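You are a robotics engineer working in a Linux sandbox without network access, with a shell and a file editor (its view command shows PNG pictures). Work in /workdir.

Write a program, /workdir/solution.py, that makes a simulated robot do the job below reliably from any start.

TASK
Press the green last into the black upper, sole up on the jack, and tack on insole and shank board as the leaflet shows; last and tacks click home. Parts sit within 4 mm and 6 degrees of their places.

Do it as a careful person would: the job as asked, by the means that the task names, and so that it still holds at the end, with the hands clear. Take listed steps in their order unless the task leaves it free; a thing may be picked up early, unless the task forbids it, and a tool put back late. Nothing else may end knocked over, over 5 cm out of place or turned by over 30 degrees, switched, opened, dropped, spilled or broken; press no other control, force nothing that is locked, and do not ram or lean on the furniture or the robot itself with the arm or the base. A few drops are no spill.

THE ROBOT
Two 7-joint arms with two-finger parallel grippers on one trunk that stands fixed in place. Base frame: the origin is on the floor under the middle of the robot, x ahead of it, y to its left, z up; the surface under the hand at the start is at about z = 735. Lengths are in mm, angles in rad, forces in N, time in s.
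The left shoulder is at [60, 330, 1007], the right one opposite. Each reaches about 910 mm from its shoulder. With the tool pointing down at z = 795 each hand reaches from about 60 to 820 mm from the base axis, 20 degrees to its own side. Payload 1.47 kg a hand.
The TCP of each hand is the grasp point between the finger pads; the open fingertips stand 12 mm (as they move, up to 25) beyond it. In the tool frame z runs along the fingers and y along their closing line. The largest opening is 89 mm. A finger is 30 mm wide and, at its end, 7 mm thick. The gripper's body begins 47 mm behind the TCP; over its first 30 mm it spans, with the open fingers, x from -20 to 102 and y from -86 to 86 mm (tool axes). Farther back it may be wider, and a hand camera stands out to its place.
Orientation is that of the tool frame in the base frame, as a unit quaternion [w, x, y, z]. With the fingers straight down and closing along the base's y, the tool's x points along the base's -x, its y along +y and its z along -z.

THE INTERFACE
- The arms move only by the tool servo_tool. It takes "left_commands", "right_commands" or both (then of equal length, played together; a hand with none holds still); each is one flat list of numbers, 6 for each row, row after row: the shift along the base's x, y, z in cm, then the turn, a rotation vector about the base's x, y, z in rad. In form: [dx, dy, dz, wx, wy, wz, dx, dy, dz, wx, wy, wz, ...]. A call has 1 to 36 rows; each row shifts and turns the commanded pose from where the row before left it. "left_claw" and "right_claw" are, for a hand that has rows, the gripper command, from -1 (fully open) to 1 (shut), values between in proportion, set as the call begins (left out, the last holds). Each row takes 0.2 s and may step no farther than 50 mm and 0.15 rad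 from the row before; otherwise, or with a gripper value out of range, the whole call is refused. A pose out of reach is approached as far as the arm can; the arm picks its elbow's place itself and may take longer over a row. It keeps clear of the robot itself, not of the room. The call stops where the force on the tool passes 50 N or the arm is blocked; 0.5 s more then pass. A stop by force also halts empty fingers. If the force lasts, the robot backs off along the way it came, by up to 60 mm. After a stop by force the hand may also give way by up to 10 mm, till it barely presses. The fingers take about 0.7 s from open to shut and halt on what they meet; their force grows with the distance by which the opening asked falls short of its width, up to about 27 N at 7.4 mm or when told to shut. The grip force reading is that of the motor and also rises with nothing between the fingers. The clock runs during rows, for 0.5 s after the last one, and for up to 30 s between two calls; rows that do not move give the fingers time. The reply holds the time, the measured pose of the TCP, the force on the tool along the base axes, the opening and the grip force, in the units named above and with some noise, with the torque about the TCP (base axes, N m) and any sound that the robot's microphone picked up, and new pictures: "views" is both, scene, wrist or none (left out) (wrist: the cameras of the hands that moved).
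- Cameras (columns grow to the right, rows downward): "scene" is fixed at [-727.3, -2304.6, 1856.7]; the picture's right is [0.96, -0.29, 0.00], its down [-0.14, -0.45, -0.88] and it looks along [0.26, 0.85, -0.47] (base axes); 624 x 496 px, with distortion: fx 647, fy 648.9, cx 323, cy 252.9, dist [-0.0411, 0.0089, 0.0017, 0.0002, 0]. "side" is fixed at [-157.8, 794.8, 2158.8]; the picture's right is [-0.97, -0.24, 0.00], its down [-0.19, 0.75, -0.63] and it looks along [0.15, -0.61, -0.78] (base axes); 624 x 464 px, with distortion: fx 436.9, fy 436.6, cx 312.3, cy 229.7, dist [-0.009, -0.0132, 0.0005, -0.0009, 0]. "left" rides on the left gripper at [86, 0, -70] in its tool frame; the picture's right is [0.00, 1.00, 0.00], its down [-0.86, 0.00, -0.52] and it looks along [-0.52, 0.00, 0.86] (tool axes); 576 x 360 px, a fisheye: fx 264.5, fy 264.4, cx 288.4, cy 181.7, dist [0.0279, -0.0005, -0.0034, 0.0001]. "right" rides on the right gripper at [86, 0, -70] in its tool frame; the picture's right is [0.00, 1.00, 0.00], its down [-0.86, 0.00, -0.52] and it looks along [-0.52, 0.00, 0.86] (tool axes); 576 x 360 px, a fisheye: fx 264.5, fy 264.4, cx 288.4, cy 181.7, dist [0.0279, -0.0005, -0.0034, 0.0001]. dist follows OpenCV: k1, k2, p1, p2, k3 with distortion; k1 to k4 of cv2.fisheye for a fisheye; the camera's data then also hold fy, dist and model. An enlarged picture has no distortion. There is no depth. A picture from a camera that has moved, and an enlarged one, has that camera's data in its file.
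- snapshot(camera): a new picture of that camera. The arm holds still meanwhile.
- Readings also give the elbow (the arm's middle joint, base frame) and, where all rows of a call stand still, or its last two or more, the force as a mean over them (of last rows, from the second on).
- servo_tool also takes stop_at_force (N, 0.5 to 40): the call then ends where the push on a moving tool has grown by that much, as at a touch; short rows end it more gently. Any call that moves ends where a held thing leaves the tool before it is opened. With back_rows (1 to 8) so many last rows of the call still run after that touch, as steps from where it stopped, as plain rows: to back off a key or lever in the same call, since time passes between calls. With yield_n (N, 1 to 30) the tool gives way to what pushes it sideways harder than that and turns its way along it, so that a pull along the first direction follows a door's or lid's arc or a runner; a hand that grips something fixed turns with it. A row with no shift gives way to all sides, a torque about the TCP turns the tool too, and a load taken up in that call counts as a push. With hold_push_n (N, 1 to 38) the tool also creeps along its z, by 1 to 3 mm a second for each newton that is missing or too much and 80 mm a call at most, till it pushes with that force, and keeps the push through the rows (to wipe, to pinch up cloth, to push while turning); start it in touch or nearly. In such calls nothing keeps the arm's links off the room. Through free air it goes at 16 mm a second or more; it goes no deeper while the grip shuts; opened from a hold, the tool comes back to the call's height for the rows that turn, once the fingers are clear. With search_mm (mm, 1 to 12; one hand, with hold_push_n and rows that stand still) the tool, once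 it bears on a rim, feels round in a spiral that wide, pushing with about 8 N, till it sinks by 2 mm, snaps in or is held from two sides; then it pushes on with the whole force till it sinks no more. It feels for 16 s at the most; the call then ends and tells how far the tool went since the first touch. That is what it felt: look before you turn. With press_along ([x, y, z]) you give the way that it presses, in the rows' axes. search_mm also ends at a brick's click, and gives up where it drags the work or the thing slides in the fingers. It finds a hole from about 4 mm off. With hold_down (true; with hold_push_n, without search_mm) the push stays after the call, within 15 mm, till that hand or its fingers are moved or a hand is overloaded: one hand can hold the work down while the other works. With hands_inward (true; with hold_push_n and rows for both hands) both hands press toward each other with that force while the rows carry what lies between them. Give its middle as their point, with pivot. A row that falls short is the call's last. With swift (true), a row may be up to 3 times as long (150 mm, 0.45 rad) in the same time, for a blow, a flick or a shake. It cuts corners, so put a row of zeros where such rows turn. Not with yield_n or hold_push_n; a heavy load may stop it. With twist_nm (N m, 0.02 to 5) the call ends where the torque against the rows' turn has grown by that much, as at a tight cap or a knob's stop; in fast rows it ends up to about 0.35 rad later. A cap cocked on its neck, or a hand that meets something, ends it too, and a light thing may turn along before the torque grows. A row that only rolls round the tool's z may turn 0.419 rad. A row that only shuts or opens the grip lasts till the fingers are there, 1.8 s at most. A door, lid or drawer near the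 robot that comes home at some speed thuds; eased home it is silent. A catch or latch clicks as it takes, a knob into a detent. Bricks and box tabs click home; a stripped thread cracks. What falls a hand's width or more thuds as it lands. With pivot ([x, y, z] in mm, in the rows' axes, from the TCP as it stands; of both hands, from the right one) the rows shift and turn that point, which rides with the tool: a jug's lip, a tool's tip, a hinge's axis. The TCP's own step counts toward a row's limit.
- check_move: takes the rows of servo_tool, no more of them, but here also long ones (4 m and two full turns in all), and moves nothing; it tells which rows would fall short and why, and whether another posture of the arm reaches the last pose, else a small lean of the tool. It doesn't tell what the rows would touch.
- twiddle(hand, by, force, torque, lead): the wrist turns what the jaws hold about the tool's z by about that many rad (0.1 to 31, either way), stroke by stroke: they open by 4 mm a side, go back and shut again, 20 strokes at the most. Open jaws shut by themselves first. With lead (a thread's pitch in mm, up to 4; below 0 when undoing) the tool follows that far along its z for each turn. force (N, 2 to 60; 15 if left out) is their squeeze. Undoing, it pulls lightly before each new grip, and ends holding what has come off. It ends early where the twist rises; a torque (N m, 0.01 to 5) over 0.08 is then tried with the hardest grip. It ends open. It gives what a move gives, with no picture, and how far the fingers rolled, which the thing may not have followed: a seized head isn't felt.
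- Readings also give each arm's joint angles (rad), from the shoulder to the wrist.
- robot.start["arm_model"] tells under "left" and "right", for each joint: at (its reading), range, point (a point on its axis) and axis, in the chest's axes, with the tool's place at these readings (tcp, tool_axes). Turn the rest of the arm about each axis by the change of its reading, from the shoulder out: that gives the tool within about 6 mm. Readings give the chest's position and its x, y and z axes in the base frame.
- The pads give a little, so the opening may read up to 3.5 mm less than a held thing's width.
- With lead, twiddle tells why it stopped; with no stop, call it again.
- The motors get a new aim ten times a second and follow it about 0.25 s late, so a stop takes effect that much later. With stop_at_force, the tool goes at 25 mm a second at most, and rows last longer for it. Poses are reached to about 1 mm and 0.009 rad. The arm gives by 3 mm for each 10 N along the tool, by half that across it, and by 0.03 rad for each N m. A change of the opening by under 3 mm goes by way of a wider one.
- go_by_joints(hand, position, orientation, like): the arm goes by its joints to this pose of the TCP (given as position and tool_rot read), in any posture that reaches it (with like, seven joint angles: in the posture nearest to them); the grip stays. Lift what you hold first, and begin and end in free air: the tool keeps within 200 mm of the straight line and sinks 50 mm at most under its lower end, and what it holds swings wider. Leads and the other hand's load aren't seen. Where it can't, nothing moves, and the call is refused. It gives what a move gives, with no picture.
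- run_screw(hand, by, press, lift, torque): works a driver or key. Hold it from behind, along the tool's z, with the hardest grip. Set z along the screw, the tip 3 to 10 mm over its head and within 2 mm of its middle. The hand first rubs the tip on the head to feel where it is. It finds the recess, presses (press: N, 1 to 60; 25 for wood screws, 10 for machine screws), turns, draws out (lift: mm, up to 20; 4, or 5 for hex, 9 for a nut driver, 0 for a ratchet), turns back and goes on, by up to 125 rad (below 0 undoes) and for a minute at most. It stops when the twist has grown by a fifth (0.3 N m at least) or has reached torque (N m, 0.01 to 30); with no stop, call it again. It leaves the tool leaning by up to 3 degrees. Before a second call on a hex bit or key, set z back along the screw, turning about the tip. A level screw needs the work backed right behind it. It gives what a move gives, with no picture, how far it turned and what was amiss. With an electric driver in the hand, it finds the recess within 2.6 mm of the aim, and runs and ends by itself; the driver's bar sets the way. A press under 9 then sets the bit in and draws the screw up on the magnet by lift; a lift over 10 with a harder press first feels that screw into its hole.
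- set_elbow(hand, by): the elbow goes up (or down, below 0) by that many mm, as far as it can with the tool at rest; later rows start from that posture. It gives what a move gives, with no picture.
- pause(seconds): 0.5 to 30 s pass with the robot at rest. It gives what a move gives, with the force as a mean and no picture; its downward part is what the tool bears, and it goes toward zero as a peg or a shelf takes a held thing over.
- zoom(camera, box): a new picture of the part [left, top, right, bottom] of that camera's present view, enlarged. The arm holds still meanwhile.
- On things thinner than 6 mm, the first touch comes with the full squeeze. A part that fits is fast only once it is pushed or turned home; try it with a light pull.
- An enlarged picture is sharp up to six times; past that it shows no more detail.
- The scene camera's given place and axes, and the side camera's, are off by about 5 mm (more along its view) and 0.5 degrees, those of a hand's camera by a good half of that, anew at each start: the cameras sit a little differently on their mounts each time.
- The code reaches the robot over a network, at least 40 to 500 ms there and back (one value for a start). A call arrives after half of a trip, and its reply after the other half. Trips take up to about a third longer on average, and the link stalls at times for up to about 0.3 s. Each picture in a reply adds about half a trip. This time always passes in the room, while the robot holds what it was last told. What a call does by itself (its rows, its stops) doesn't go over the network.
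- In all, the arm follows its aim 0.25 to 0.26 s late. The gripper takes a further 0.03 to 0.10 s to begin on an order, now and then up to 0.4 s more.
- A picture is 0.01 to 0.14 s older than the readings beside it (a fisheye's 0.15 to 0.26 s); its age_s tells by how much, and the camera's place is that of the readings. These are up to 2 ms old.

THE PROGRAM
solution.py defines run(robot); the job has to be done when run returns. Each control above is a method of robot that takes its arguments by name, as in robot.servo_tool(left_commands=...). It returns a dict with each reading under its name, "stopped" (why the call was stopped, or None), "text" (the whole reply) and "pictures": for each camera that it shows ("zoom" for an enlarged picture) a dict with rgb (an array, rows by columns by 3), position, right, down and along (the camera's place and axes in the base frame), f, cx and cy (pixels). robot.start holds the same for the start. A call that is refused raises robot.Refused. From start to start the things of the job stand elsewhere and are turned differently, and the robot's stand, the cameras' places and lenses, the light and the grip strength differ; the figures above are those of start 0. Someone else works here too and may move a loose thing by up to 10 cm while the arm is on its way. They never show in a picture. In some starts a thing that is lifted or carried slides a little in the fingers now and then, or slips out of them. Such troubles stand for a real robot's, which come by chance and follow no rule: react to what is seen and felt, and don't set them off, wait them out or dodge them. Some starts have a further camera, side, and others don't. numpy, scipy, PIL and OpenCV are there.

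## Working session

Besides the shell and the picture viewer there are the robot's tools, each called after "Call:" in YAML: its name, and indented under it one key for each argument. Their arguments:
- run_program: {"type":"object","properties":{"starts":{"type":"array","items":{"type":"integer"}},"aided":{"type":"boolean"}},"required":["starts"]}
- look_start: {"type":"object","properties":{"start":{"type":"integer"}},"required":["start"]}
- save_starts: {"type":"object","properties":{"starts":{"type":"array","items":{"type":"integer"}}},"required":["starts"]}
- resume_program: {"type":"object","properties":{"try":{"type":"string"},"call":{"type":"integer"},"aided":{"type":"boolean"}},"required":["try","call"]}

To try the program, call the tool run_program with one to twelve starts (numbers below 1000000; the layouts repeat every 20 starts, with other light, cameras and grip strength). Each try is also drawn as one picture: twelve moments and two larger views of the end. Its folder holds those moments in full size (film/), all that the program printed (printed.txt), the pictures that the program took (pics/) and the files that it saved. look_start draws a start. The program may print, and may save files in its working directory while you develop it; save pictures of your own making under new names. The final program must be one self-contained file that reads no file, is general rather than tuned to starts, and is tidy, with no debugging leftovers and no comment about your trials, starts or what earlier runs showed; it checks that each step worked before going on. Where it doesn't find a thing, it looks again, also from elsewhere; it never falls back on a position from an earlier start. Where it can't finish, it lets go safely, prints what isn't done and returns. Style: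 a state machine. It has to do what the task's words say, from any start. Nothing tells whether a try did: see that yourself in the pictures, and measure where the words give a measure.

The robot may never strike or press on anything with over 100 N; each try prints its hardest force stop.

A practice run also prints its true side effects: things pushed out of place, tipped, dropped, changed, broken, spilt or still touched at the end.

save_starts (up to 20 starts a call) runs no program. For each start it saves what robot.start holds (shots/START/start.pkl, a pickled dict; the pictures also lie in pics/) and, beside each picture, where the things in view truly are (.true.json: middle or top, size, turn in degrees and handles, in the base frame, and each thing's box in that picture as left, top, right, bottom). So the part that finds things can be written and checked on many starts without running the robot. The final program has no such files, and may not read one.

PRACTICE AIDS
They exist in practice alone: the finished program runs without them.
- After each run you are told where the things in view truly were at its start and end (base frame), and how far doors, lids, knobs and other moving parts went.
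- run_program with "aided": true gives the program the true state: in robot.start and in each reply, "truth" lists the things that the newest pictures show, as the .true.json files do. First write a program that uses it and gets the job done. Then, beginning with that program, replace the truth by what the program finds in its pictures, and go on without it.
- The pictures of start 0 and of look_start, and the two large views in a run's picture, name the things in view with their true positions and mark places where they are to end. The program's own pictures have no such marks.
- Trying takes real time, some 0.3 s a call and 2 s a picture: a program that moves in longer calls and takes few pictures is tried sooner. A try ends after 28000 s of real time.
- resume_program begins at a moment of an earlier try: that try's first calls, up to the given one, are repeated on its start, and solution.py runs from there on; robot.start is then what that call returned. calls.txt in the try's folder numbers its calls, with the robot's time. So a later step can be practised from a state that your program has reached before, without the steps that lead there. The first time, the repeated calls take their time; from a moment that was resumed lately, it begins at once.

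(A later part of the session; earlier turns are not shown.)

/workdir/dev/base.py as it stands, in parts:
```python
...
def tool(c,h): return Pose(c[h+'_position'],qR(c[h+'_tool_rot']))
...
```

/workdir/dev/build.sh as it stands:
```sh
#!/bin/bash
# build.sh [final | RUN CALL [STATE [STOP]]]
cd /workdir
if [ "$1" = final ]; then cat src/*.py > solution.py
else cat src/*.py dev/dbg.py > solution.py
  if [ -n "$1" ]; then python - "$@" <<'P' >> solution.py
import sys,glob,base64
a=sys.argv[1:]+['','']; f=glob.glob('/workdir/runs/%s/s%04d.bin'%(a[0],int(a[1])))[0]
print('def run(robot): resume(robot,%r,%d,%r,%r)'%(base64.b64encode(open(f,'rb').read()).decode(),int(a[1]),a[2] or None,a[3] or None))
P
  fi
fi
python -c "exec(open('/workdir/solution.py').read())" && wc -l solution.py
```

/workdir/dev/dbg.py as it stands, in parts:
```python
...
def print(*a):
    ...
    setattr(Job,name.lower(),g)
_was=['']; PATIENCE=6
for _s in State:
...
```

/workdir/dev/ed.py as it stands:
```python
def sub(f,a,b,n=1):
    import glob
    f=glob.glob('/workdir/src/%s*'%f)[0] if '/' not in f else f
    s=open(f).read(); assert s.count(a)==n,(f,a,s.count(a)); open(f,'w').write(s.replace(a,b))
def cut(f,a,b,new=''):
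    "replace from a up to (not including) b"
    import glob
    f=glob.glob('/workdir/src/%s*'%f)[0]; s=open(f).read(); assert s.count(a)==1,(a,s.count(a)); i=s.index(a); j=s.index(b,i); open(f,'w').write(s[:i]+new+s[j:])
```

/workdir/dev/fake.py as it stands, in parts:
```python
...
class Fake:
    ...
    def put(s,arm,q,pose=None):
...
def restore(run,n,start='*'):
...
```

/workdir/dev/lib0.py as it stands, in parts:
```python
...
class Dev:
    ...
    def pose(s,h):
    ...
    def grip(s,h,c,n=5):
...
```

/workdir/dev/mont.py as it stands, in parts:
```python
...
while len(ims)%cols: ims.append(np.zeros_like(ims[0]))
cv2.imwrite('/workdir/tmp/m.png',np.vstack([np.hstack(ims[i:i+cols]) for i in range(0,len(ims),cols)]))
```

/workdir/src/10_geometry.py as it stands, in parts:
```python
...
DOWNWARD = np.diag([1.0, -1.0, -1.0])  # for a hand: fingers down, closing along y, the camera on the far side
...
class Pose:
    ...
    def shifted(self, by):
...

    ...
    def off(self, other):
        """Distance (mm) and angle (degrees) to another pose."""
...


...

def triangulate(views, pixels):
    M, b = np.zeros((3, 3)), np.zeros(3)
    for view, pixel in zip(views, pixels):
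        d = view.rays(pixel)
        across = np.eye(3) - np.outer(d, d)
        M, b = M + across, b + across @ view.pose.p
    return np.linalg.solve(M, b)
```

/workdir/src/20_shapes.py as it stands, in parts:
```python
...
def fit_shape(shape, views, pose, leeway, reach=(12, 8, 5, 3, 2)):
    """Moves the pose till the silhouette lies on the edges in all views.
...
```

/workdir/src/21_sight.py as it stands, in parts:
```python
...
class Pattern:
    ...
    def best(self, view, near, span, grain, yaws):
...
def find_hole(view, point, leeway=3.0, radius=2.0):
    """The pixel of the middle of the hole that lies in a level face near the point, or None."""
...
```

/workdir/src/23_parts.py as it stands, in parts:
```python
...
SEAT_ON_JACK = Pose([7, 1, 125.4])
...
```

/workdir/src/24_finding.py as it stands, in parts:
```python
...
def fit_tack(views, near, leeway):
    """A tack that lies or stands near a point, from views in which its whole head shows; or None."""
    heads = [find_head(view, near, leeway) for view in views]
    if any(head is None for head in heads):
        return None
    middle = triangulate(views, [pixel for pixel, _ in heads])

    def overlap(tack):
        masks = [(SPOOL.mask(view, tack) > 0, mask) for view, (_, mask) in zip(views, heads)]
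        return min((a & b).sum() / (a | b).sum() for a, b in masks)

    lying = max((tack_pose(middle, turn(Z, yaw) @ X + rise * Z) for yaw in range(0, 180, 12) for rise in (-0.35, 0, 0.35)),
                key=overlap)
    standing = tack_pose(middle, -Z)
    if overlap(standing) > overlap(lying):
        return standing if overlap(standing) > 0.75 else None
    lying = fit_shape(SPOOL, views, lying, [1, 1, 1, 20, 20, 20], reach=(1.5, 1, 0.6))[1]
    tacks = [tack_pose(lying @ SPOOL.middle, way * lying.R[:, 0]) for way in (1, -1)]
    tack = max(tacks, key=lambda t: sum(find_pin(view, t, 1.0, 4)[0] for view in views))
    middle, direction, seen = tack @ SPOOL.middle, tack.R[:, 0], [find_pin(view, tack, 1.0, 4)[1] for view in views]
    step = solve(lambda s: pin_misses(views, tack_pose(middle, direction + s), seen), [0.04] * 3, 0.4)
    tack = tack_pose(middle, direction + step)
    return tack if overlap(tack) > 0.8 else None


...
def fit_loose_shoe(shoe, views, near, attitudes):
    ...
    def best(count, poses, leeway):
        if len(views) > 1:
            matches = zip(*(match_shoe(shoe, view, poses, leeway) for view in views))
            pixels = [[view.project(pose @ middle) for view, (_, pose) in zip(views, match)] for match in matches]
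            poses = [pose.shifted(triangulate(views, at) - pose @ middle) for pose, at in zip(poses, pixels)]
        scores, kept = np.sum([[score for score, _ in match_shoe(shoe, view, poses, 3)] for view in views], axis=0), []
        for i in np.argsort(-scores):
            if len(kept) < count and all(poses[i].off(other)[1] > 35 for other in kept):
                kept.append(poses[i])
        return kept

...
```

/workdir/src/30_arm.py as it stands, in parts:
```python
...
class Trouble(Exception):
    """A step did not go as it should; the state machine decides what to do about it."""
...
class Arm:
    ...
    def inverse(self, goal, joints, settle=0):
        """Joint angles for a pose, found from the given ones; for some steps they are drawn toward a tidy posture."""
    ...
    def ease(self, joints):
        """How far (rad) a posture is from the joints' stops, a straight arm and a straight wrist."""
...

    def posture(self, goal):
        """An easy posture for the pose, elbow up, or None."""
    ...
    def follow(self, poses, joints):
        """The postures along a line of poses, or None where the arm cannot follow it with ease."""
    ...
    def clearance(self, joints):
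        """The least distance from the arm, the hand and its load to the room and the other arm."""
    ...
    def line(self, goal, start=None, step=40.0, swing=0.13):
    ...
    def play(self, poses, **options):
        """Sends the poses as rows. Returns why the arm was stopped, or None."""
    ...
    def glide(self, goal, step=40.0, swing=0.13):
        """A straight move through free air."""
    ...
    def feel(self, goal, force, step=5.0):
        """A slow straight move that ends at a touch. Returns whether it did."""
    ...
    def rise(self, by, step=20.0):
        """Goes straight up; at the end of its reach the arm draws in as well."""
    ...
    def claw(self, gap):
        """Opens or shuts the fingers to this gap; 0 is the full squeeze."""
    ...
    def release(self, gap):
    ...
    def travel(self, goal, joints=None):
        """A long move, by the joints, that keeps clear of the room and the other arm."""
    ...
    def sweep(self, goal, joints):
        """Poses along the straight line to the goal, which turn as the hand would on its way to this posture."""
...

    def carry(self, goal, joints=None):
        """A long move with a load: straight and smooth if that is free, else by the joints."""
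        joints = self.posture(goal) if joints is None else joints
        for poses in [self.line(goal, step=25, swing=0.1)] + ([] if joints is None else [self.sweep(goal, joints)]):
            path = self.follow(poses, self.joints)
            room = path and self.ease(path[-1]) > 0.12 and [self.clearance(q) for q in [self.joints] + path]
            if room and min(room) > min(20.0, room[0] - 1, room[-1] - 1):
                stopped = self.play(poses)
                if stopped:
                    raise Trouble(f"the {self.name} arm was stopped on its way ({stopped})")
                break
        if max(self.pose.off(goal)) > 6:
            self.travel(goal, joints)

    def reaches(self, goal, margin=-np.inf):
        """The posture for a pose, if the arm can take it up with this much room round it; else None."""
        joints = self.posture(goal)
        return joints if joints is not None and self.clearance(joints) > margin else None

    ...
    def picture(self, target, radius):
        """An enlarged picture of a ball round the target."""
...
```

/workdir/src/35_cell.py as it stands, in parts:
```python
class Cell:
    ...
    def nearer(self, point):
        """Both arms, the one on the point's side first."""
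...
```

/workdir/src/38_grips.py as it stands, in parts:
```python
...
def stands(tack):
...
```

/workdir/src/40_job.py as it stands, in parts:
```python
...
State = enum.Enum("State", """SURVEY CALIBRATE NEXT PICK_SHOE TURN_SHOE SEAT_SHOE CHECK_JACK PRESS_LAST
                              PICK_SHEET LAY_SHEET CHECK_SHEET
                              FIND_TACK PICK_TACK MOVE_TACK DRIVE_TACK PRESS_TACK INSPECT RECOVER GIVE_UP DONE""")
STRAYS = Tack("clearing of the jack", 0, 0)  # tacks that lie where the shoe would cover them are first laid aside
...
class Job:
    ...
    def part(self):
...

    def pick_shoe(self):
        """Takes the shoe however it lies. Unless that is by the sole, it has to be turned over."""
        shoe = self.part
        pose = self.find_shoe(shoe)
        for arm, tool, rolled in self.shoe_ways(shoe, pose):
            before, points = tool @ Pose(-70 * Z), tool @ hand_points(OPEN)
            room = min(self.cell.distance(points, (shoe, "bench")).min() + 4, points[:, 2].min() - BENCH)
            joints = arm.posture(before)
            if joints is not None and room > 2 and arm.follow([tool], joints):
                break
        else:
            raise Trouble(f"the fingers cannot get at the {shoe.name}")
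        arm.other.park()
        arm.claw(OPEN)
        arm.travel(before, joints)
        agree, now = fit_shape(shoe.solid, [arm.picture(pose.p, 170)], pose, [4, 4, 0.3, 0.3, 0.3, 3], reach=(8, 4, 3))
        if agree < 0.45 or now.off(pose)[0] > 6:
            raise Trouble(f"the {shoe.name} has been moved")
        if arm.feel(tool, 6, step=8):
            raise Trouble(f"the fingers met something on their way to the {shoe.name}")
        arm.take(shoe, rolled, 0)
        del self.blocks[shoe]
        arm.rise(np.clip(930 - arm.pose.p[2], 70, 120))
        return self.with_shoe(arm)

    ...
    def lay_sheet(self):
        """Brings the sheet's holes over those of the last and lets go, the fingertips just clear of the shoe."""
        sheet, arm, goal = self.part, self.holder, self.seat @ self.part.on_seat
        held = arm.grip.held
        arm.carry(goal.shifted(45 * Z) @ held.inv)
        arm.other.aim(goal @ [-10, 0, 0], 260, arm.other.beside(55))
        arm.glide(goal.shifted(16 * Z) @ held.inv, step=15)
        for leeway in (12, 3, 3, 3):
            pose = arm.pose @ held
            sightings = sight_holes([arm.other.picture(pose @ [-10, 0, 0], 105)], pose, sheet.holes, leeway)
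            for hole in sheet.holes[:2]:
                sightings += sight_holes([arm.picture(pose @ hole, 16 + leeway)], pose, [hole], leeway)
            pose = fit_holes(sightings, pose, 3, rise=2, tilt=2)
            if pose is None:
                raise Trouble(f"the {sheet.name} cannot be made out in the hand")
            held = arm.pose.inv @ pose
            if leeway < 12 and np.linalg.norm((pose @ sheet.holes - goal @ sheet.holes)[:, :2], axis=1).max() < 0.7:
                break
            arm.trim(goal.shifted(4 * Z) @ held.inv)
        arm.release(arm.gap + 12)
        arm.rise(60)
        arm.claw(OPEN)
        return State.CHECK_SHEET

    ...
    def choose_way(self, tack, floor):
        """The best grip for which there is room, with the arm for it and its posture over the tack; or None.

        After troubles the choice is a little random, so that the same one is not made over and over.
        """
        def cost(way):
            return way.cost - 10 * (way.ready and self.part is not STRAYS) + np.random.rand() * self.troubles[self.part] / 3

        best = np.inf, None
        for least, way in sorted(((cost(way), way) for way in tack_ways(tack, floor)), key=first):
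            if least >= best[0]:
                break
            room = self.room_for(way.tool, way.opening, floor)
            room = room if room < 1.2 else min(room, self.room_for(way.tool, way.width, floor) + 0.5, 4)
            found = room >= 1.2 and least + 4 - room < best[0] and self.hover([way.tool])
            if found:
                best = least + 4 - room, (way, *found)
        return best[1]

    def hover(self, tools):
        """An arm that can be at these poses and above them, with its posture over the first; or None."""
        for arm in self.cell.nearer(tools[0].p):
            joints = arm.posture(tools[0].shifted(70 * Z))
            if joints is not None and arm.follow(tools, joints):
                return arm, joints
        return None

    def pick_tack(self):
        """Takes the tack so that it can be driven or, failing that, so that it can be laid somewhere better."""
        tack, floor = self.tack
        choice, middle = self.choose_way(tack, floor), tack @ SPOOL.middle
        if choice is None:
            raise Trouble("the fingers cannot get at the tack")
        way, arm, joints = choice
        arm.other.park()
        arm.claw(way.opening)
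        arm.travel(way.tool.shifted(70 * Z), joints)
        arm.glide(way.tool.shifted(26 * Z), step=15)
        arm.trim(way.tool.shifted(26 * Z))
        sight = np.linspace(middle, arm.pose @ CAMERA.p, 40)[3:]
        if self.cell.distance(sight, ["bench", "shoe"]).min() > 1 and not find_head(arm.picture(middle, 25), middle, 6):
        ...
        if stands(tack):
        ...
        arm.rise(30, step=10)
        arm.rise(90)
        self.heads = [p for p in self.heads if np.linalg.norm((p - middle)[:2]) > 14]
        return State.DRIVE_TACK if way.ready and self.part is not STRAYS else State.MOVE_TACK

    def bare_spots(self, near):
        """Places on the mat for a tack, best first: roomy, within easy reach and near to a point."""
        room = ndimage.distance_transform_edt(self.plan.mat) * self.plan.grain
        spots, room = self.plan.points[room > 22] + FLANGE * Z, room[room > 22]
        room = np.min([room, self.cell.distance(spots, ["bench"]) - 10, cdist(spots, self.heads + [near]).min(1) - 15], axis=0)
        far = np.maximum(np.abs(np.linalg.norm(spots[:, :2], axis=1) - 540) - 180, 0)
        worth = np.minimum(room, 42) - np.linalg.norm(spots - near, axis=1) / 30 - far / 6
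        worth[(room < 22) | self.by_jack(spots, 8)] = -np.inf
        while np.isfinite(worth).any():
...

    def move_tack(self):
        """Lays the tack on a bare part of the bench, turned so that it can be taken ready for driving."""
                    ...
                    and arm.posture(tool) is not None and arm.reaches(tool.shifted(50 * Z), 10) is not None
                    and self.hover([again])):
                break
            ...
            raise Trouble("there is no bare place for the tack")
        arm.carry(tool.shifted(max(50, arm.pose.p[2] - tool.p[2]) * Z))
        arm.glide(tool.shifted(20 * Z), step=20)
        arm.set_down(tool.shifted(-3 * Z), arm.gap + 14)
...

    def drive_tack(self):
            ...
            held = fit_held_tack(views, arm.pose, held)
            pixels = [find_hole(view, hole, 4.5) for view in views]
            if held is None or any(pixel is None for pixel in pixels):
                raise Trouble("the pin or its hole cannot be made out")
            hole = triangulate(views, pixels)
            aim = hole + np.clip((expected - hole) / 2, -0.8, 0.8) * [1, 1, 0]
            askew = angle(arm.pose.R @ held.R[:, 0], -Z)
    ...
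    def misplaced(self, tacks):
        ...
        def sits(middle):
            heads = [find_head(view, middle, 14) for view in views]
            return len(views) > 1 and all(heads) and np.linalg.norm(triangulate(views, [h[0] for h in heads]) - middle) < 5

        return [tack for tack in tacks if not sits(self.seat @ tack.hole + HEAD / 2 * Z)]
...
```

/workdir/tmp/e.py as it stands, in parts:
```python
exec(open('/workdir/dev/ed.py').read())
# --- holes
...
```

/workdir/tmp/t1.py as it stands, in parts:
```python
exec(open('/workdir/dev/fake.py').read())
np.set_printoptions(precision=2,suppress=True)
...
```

View /workdir/runs/036_start100/film.png

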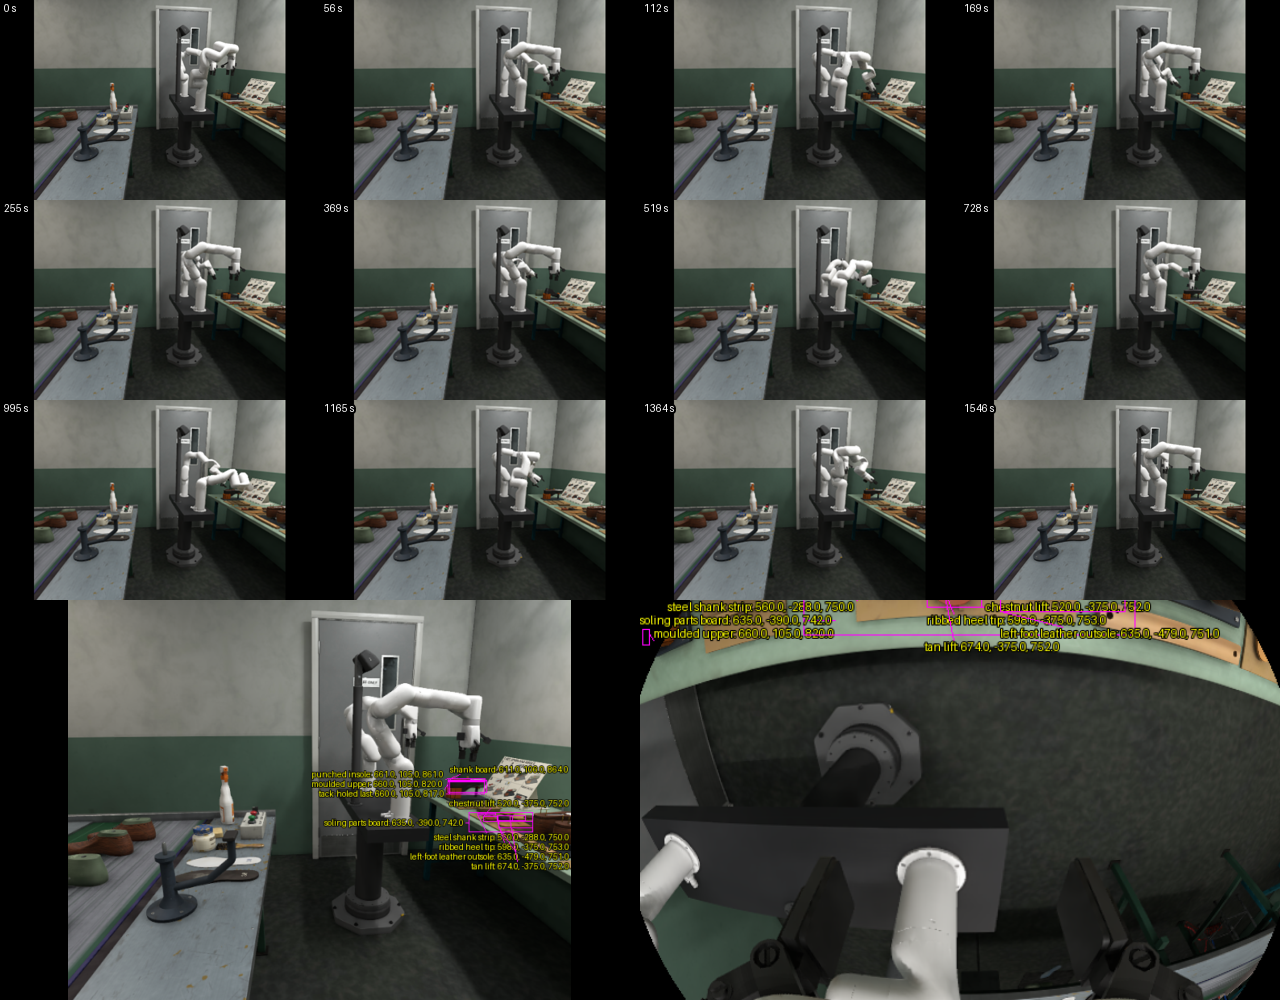

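```bash
cd /workdir; cat > tmp/e1.py <<'E'
exec(open('/workdir/dev/ed.py').read())
sub('10_','''def triangulate(views, pixels):
    M, b = np.zeros((3, 3)), np.zeros(3)
''','''def triangulate(views, pixels, near):
    """Where the pixels' rays meet; of a single ray, its point nearest to the given one."""
    M, b = 1e-4 * np.eye(3), 1e-4 * near
''')
sub('24_','triangulate(views, [pixel for pixel, _ in heads])','triangulate(views, [pixel for pixel, _ in heads], near)')
sub('24_','triangulate(views, at)','triangulate(views, at, near)')
sub('40_','''            return len(views) > 1 and all(heads) and np.linalg.norm(triangulate(views, [h[0] for h in heads]) - middle) < 5
''','''            return len(views) > 1 and all(heads) and np.linalg.norm(triangulate(views, map(first, heads), middle) - middle) < 5
''')
sub('40_','''            pixels = [find_hole(view, hole, 4.5) for view in views]
            if held is None or any(pixel is None for pixel in pixels):
                raise Trouble("the pin or its hole cannot be made out")
            hole = triangulate(views, pixels)
''','''            pixels = {view: find_hole(view, hole, 4.5) for view in views}
            views = [view for view in views if pixels[view] is not None]
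            if held is None or not views:
                raise Trouble("the pin or its hole cannot be made out")
            hole = triangulate(views, map(pixels.get, views), hole)
''')
# second look before the fingers shut on a shoe
sub('40_','''        agree, now = fit_shape(shoe.solid, [arm.picture(pose.p, 170)], pose, [4, 4, 0.3, 0.3, 0.3, 3], reach=(8, 4, 3))
        if agree < 0.45 or now.off(pose)[0] > 6:
            raise Trouble(f"the {shoe.name} has been moved")
        if arm.feel(tool, 6, step=8):
            raise Trouble(f"the fingers met something on their way to the {shoe.name}")
''','''        self.confirm_shoe(arm, pose, 0.45)
        if arm.feel(tool, 6, step=8):
            raise Trouble(f"the fingers met something on their way to the {shoe.name}")
        self.confirm_shoe(arm, pose, 0.35)
''')
sub('40_','''    def pick_shoe(self):
''','''    def confirm_shoe(self, arm, pose, least):
        """Sees that the shoe still lies as it did when the hand set out for it."""
        agree, now = fit_shape(self.part.solid, [arm.picture(pose.p, 170)], pose, [4, 4, 0.3, 0.3, 0.3, 3], reach=(8, 4, 3))
        if least > 0.4 and (agree < least or now.off(pose)[0] > 6):
            raise Trouble(f"the {self.part.name} has been moved")

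    def pick_shoe(self):
''')
sub('40_','''        arm.release(arm.gap + 12)
        arm.rise(60)
''','''        arm.release(arm.gap + 3)
        arm.claw(arm.gap + 9)
        arm.rise(60)
''')
# an arm that also reaches the hole takes a standing tack
sub('40_','''        best = np.inf, None
        for least''','''        best = np.inf, None
        onward = [self.jack @ SEAT_ON_JACK @ Pose(self.part.hole + 35 * Z, DOWNWARD)] if stands(tack) else []
        for least''')
sub('40_','''least + 4 - room < best[0] and self.hover([way.tool])''','''least + 4 - room < best[0] and (self.hover(way.tool, *onward) or self.hover(way.tool))''')
cut('40_','    def hover(self, tools):','    def pick_tack','''    def hover(self, *tools):
        """An arm that can be at these poses and above them, with its posture over the first; or None."""
        for arm in self.cell.nearer(tools[0].p):
            postures = [arm.posture(tool.shifted(70 * Z)) for tool in tools]
            if all(joints is not None and arm.follow([tool], joints) for tool, joints in zip(tools, postures)):
                return arm, postures[0]
        return None

''')
sub('40_','self.hover([again])','self.hover(again)')
cut('40_','''        arm.rise(90)
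        self.heads = [p for p in self.heads if np.linalg.norm((p - middle)''','    def bare_spots','''        self.heads = [p for p in self.heads if np.linalg.norm((p - middle)[:2]) > 14]
        if way.ready and self.part is not STRAYS:
            arm.rise(90)
            return State.DRIVE_TACK
        arm.rise(25)
        return State.MOVE_TACK

''')
sub('40_','''        """Places on the mat for a tack, best first: roomy, within easy reach and near to a point."""
''','''        """Places on the mat for a tack, best first: roomy, back from the edges, in easy reach and near to a point."""
''')
sub('40_','''        worth = np.minimum(room, 42) - np.linalg.norm(spots - near, axis=1) / 30 - far / 6
''','''        mat = self.plan.points[self.plan.mat]
        inside = np.minimum(spots[:, 0] - np.percentile(mat[:, 0], 0.5), np.percentile(mat[:, 1], 99.5) - spots[:, 1])
        worth = np.minimum(room, 42) + np.minimum(inside, 110) / 5 - np.linalg.norm(spots - near, axis=1) / 30 - far / 6
''')
E
python tmp/e1.py; dev/build.sh; grep -l MOVE_TACK runs/03[26]_*/log.txt | while read f; do echo $f $(grep " MOVE_TACK " $f | cut -d' ' -f1); done
```

```text
2244 solution.py
runs/032_start21/log.txt 287 352
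runs/032_start22/log.txt 356
runs/032_start25/log.txt 86
runs/032_start26/log.txt 91
runs/032_start27/log.txt 367
runs/032_start29/log.txt 392
runs/032_start30/log.txt 89 591
runs/032_start36/log.txt 359
runs/032_start38/log.txt 388
runs/036_start100/log.txt 89 499
runs/036_start104/log.txt 421
runs/036_start119/log.txt 89 387
runs/036_start31/log.txt 388 457 521
runs/036_start45/log.txt 88 561 628
runs/036_start47/log.txt 471
runs/036_start87/log.txt 355
runs/036_start91/log.txt 276 344
runs/036_start95/log.txt 88 403
```

```bash
cd /workdir; cat > tmp/t2.py <<'E'
exec(open('/workdir/dev/fake.py').read())
np.set_printoptions(precision=0,suppress=True)
cases=[(32,21,287),(32,25,86),(32,26,91),(32,30,89),(32,36,359),(36,100,89),(36,100,499),(36,119,89),(36,31,388),(36,45,88),(36,91,276),(36,95,88)]
ims=[]
for run,st,n in cases:
    job=restore(run,n,st); arm=job.holder; src=arm.grip.source.p.copy()
    rb=job.cell.robot
    P=arm.pose.shifted(-65*Z); rb.put(arm,arm.inverse(P,arm.joints),P)
    calls=[]; c0=job.cell.call
    job.cell.call=lambda c,**k:(calls.append(c[:2]),c0(c,**k))[1]
    try: job.move_tack()
    except Trouble as e: print(e)
    mat=job.plan.points[job.plan.mat]; front=np.percentile(mat[:,0],.5)
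    spot=job.heads[0]
    print(run,st,n,'from',src,'to',spot,'inside',spot[0]-front,calls)
    im=np.dstack([job.plan.mat*200]*3).astype(np.uint8)
    px=lambda p:(int((p[1]+620)/4),int((p[0]+60)/4))
    cv2.circle(im,px(src),3,(0,0,255),-1); cv2.circle(im,px(spot),3,(0,160,0),-1); cv2.circle(im,px(job.jack.p),3,(255,0,0),-1)
    ims.append(im[70:260][::-1,::-1])
cv2.imwrite('tmp/m.png',np.vstack([np.hstack(ims[i:i+4]) for i in range(0,12,4)]))
E
python tmp/t2.py
```

```text
32 21 287 from [ 478. -221.  741.] to [ 424. -240.  741.] inside 84.0 ['se', 'se', 'se', 'se', 'se']
32 25 86 from [556.  90. 745.] to [ 680. -100.  741.] inside 388.0 ['se', 'se', 'se', 'se', 'se']
32 26 91 from [426.  47. 748.] to [ 488. -188.  741.] inside 248.0 ['se', 'se', 'se', 'se', 'se']
32 30 89 from [296. 135. 742.] to [592. 212. 741.] inside 348.0 ['go', 'go', 'se', 'se', 'se', 'se']
32 36 359 from [ 337. -187.  743.] to [ 584. -248.  741.] inside 344.0 ['go', 'se', 'se', 'se', 'se']
36 100 89 from [499.  73. 741.] to [508. 212. 741.] inside 68.0 ['go', 'go', 'se', 'se', 'se', 'se']
36 100 499 from [467. 205. 742.] to [548. 240. 741.] inside 108.0 ['go', 'go', 'se', 'se', 'se', 'se']
36 119 89 from [284.  57. 752.] to [ 448. -188.  741.] inside 208.0 ['se', 'se', 'se', 'se', 'se']
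36 31 388 from [ 433. -294.  741.] to [452. 144. 741.] inside 112.0 ['go', 'go', 'se', 'se', 'se', 'se']
36 45 88 from [556.  90. 744.] to [ 676. -100.  741.] inside 384.0 ['se', 'se', 'se', 'se', 'se', 'se']
36 91 276 from [ 433. -294.  742.] to [ 632. -324.  741.] inside 288.0 ['se', 'se', 'se', 'se', 'se']
36 95 88 from [312.  15. 747.] to [336. 164. 741.] inside 88.0 ['go', 'go', 'se', 'se', 'se', 'se']
```

View /workdir/tmp/m.png

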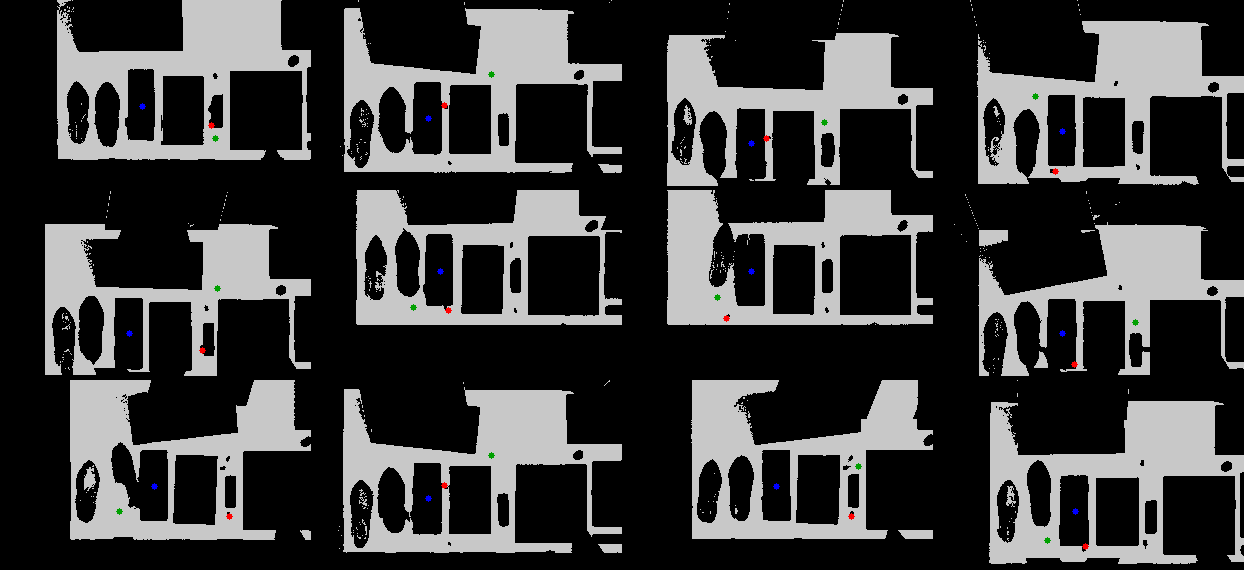

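```bash
cd /workdir; cat > tmp/e2.py <<'E'
exec(open('/workdir/dev/ed.py').read())
sub('40_','np.minimum(inside, 110) / 5','np.minimum(inside, 80) / 4')
sub('40_','''        arm.carry(tool.shifted(max(50, arm.pose.p[2] - tool.p[2]) * Z))
''','''        arm.carry_low(tool.shifted(50 * Z))
''')
sub('40_','''        if way.ready and self.part is not STRAYS:
            arm.rise(90)
            return State.DRIVE_TACK
        arm.rise(25)
        return State.MOVE_TACK
''','''        if self.part is STRAYS or not way.ready:
            return State.MOVE_TACK
        arm.rise(90)
        return State.DRIVE_TACK
''')
sub('30_','''    def reaches(self, goal''','''    def carry_low(self, goal):
        """Brings the load over the goal at the lowest level that is free, so that it cannot fall far."""
        for level in max(self.pose.p[2], goal.p[2]) + np.array([0, 25, 50, 75]):
            start, end = (pose.shifted((level - pose.p[2]) * Z) for pose in (self.pose, goal))
            path = self.follow([start] + self.line(end, start, step=25, swing=0.1), self.joints)
            if path and min(map(self.clearance, path)) > 20:
                break
        self.glide(start, step=20)
        self.carry(end)

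    def reaches(self, goal''')
E
python tmp/e2.py; dev/build.sh; sed -i 's/shifted(-65\*Z)/shifted(-90*Z)/; s/calls.append(c\[:2\]),c0(c,\*\*k))\[1\]/calls.append(c[:2]+str(round(arm.pose.p[2]))),c0(c,**k))[1]/' tmp/t2.py; python tmp/t2.py
```

```text
2253 solution.py
32 21 287 from [ 478. -221.  741.] to [ 424. -240.  741.] inside 84.0 ['se793', 'se813', 'se813', 'se783', 'se760', 'se760']
32 25 86 from [556.  90. 745.] to [ 680. -100.  741.] inside 388.0 ['se791', 'se813', 'se813', 'se783', 'se760', 'se760']
32 26 91 from [426.  47. 748.] to [ 488. -188.  741.] inside 248.0 ['se794', 'se813', 'se813', 'se783', 'se760', 'se760']
32 30 89 from [296. 135. 742.] to [592. 212. 741.] inside 348.0 ['se791', 'se860', 'se860', 'se780', 'se757', 'se757']
32 36 359 from [ 337. -187.  743.] to [ 584. -248.  741.] inside 344.0 ['se790', 'go810', 'se810', 'se780', 'se757', 'se757']
36 100 89 from [499.  73. 741.] to [516. 260. 741.] inside 76.0 ['se789', 'se860', 'se860', 'se780', 'se757', 'se757']
the left arm has no way to [520. 240. 885.]
36 100 499 from [467. 205. 742.] to [ 497. -196.  745.] inside 57.30068767847621 ['se791']
36 119 89 from [284.  57. 752.] to [ 448. -188.  741.] inside 208.0 ['se803', 'se861', 'se861', 'se781', 'se758', 'se758']
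36 31 388 from [ 433. -294.  741.] to [ 384. -272.  741.] inside 44.0 ['se792', 'se810', 'se810', 'se780', 'se757', 'se757']
36 45 88 from [556.  90. 744.] to [ 676. -100.  741.] inside 384.0 ['se794', 'se889', 'se889', 'se889', 'se784', 'se761', 'se761']
36 91 276 from [ 433. -294.  742.] to [ 380. -308.  741.] inside 36.0 ['se791', 'se810', 'se810', 'se780', 'se757', 'se757']
36 95 88 from [312.  15. 747.] to [328. 164. 741.] inside 80.0 ['se793', 'se860', 'se860', 'se780', 'se757', 'se757']
```

```bash
cd /workdir; cat > tmp/t3.py <<'E'
exec(open('/workdir/dev/fake.py').read())
np.set_printoptions(precision=2,suppress=True)
job=restore(36,499,100); arm=job.holder; rb=job.cell.robot
P=arm.pose.shifted(-90*Z); rb.put(arm,arm.inverse(P,arm.joints),P)
def cl(goal):
    print(arm.pose.p,arm.joints,goal.p,arm.pose.off(goal),arm.posture(goal))
    for level in max(arm.pose.p[2], goal.p[2]) + np.array([0, 25, 50, 75]):
        start, end = (pose.shifted((level - pose.p[2]) * Z) for pose in (arm.pose, goal))
        path = arm.follow([start] + arm.line(end, start, step=25, swing=0.1), arm.joints)
        print(level,path and min(map(arm.clearance,path)),arm.posture(end))
    raise Trouble('x')
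arm.carry_low=cl
try: job.move_tack()
except Trouble as e: print(e)
E
python tmp/t3.py
```

```text
[472.6 199.9 790.6] [ 0.12  0.2   0.19  2.38 -0.07  0.57  2.61] [519.73 240.   810.25] (64.92636741598717, 50.454004917543806) [ 0.02  0.24  0.17  2.24 -0.07  0.67 -2.9 ]
810.2474884083022 None [ 0.02  0.24  0.17  2.24 -0.07  0.67 -2.9 ]
835.2474884083022 None [ 0.05  0.19  0.15  2.22 -0.04  0.73 -2.92]
860.2474884083022 None [ 0.07  0.14  0.13  2.2  -0.02  0.8  -2.93]
885.2474884083022 None None
x
```

```bash
cd /workdir; cat > tmp/e3.py <<'E'
exec(open('/workdir/dev/ed.py').read())
sub('40_','np.minimum(inside, 80) / 4','np.minimum(inside, 80) / 3')
cut('30_','    def carry(self, goal','    def reaches(self, goal','''    def straight_way(self, goal, joints):
        """Poses along the straight line to the goal, if the arm can follow them and keeps clear; else None."""
        for poses in [self.line(goal, step=25, swing=0.1)] + ([] if joints is None else [self.sweep(goal, joints)]):
            path = self.follow(poses, self.joints)
            room = path and self.ease(path[-1]) > 0.12 and [self.clearance(q) for q in [self.joints] + path]
            if room and min(room) > min(20.0, room[0] - 1, room[-1] - 1):
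                return poses
        return None

    def carry(self, goal, joints=None):
        """A long move with a load: straight and smooth if that is free, else by the joints."""
        joints = self.posture(goal) if joints is None else joints
        stopped = self.play(self.straight_way(goal, joints) or [])
        if stopped:
            raise Trouble(f"the {self.name} arm was stopped on its way ({stopped})")
        if max(self.pose.off(goal)) > 6:
            self.travel(goal, joints)

    def carry_low(self, goal):
        """Brings the load to the goal, or over it, at the lowest level that is free: so it cannot fall far."""
        for _ in range(4):
            self.rise(max(goal.p[2] - self.pose.p[2], 25))
            over = goal.shifted((self.pose.p[2] - goal.p[2]) * Z)
            if self.straight_way(over, self.posture(over)):
                return self.carry(over)
        return self.carry(goal)

''')
E
python tmp/e3.py; dev/build.sh; python tmp/t2.py
```

```text
2256 solution.py
32 21 287 from [ 478. -221.  741.] to [ 424. -240.  741.] inside 84.0 ['se793', 'se818', 'se818', 'se783', 'se760', 'se760']
32 25 86 from [556.  90. 745.] to [ 680. -100.  741.] inside 388.0 ['se791', 'se816', 'se816', 'se783', 'se760', 'se760']
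32 26 91 from [426.  47. 748.] to [ 488. -188.  741.] inside 248.0 ['se794', 'se819', 'se819', 'se783', 'se760', 'se760']
32 30 89 from [296. 135. 742.] to [592. 212. 741.] inside 348.0 ['se791', 'se816', 'se841', 'se866', 'se866', 'se780', 'se757', 'se757']
32 36 359 from [ 337. -187.  743.] to [ 584. -248.  741.] inside 344.0 ['se790', 'se815', 'se840', 'se865', 'go890', 'se810', 'se780', 'se757', 'se757']
36 100 89 from [499.  73. 741.] to [516. 260. 741.] inside 76.0 ['se789', 'se814', 'se839', 'se864', 'se864', 'se780', 'se757', 'se757']
36 100 499 from [467. 205. 742.] to [520. 240. 741.] inside 80.0 ['se791', 'se816', 'se841', 'se841', 'se841', 'se780', 'se757', 'se757']
36 119 89 from [284.  57. 752.] to [ 448. -188.  741.] inside 208.0 ['se803', 'se828', 'se828', 'se781', 'se758', 'se758']
36 31 388 from [ 433. -294.  741.] to [440. 132. 741.] inside 100.0 ['se792', 'se817', 'se842', 'se867', 'go892', 'go940', 'se810', 'se780', 'se757', 'se757']
36 45 88 from [556.  90. 744.] to [ 676. -100.  741.] inside 384.0 ['se794', 'se819', 'se819', 'se819', 'se784', 'se761', 'se761']
36 91 276 from [ 433. -294.  742.] to [ 384. -316.  741.] inside 40.0 ['se791', 'se816', 'se816', 'se780', 'se757', 'se757']
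36 95 88 from [312.  15. 747.] to [328. 164. 741.] inside 80.0 ['se793', 'se818', 'se843', 'se868', 'se868', 'se780', 'se757', 'se757']
```

```bash
cd /workdir; sed -i 's|np.minimum(inside, 80) / 3|np.minimum(inside, 80) / 4|' src/40_job.py; sed -i 's/; PATIENCE=6//' dev/dbg.py; dev/build.sh; rm -rf bak/src_037; cp -r src bak/src_037; df -h /workdir | tail -1
```

```text
2256 solution.py
/dev/vda        252G  4.9G   77G   7% /
```

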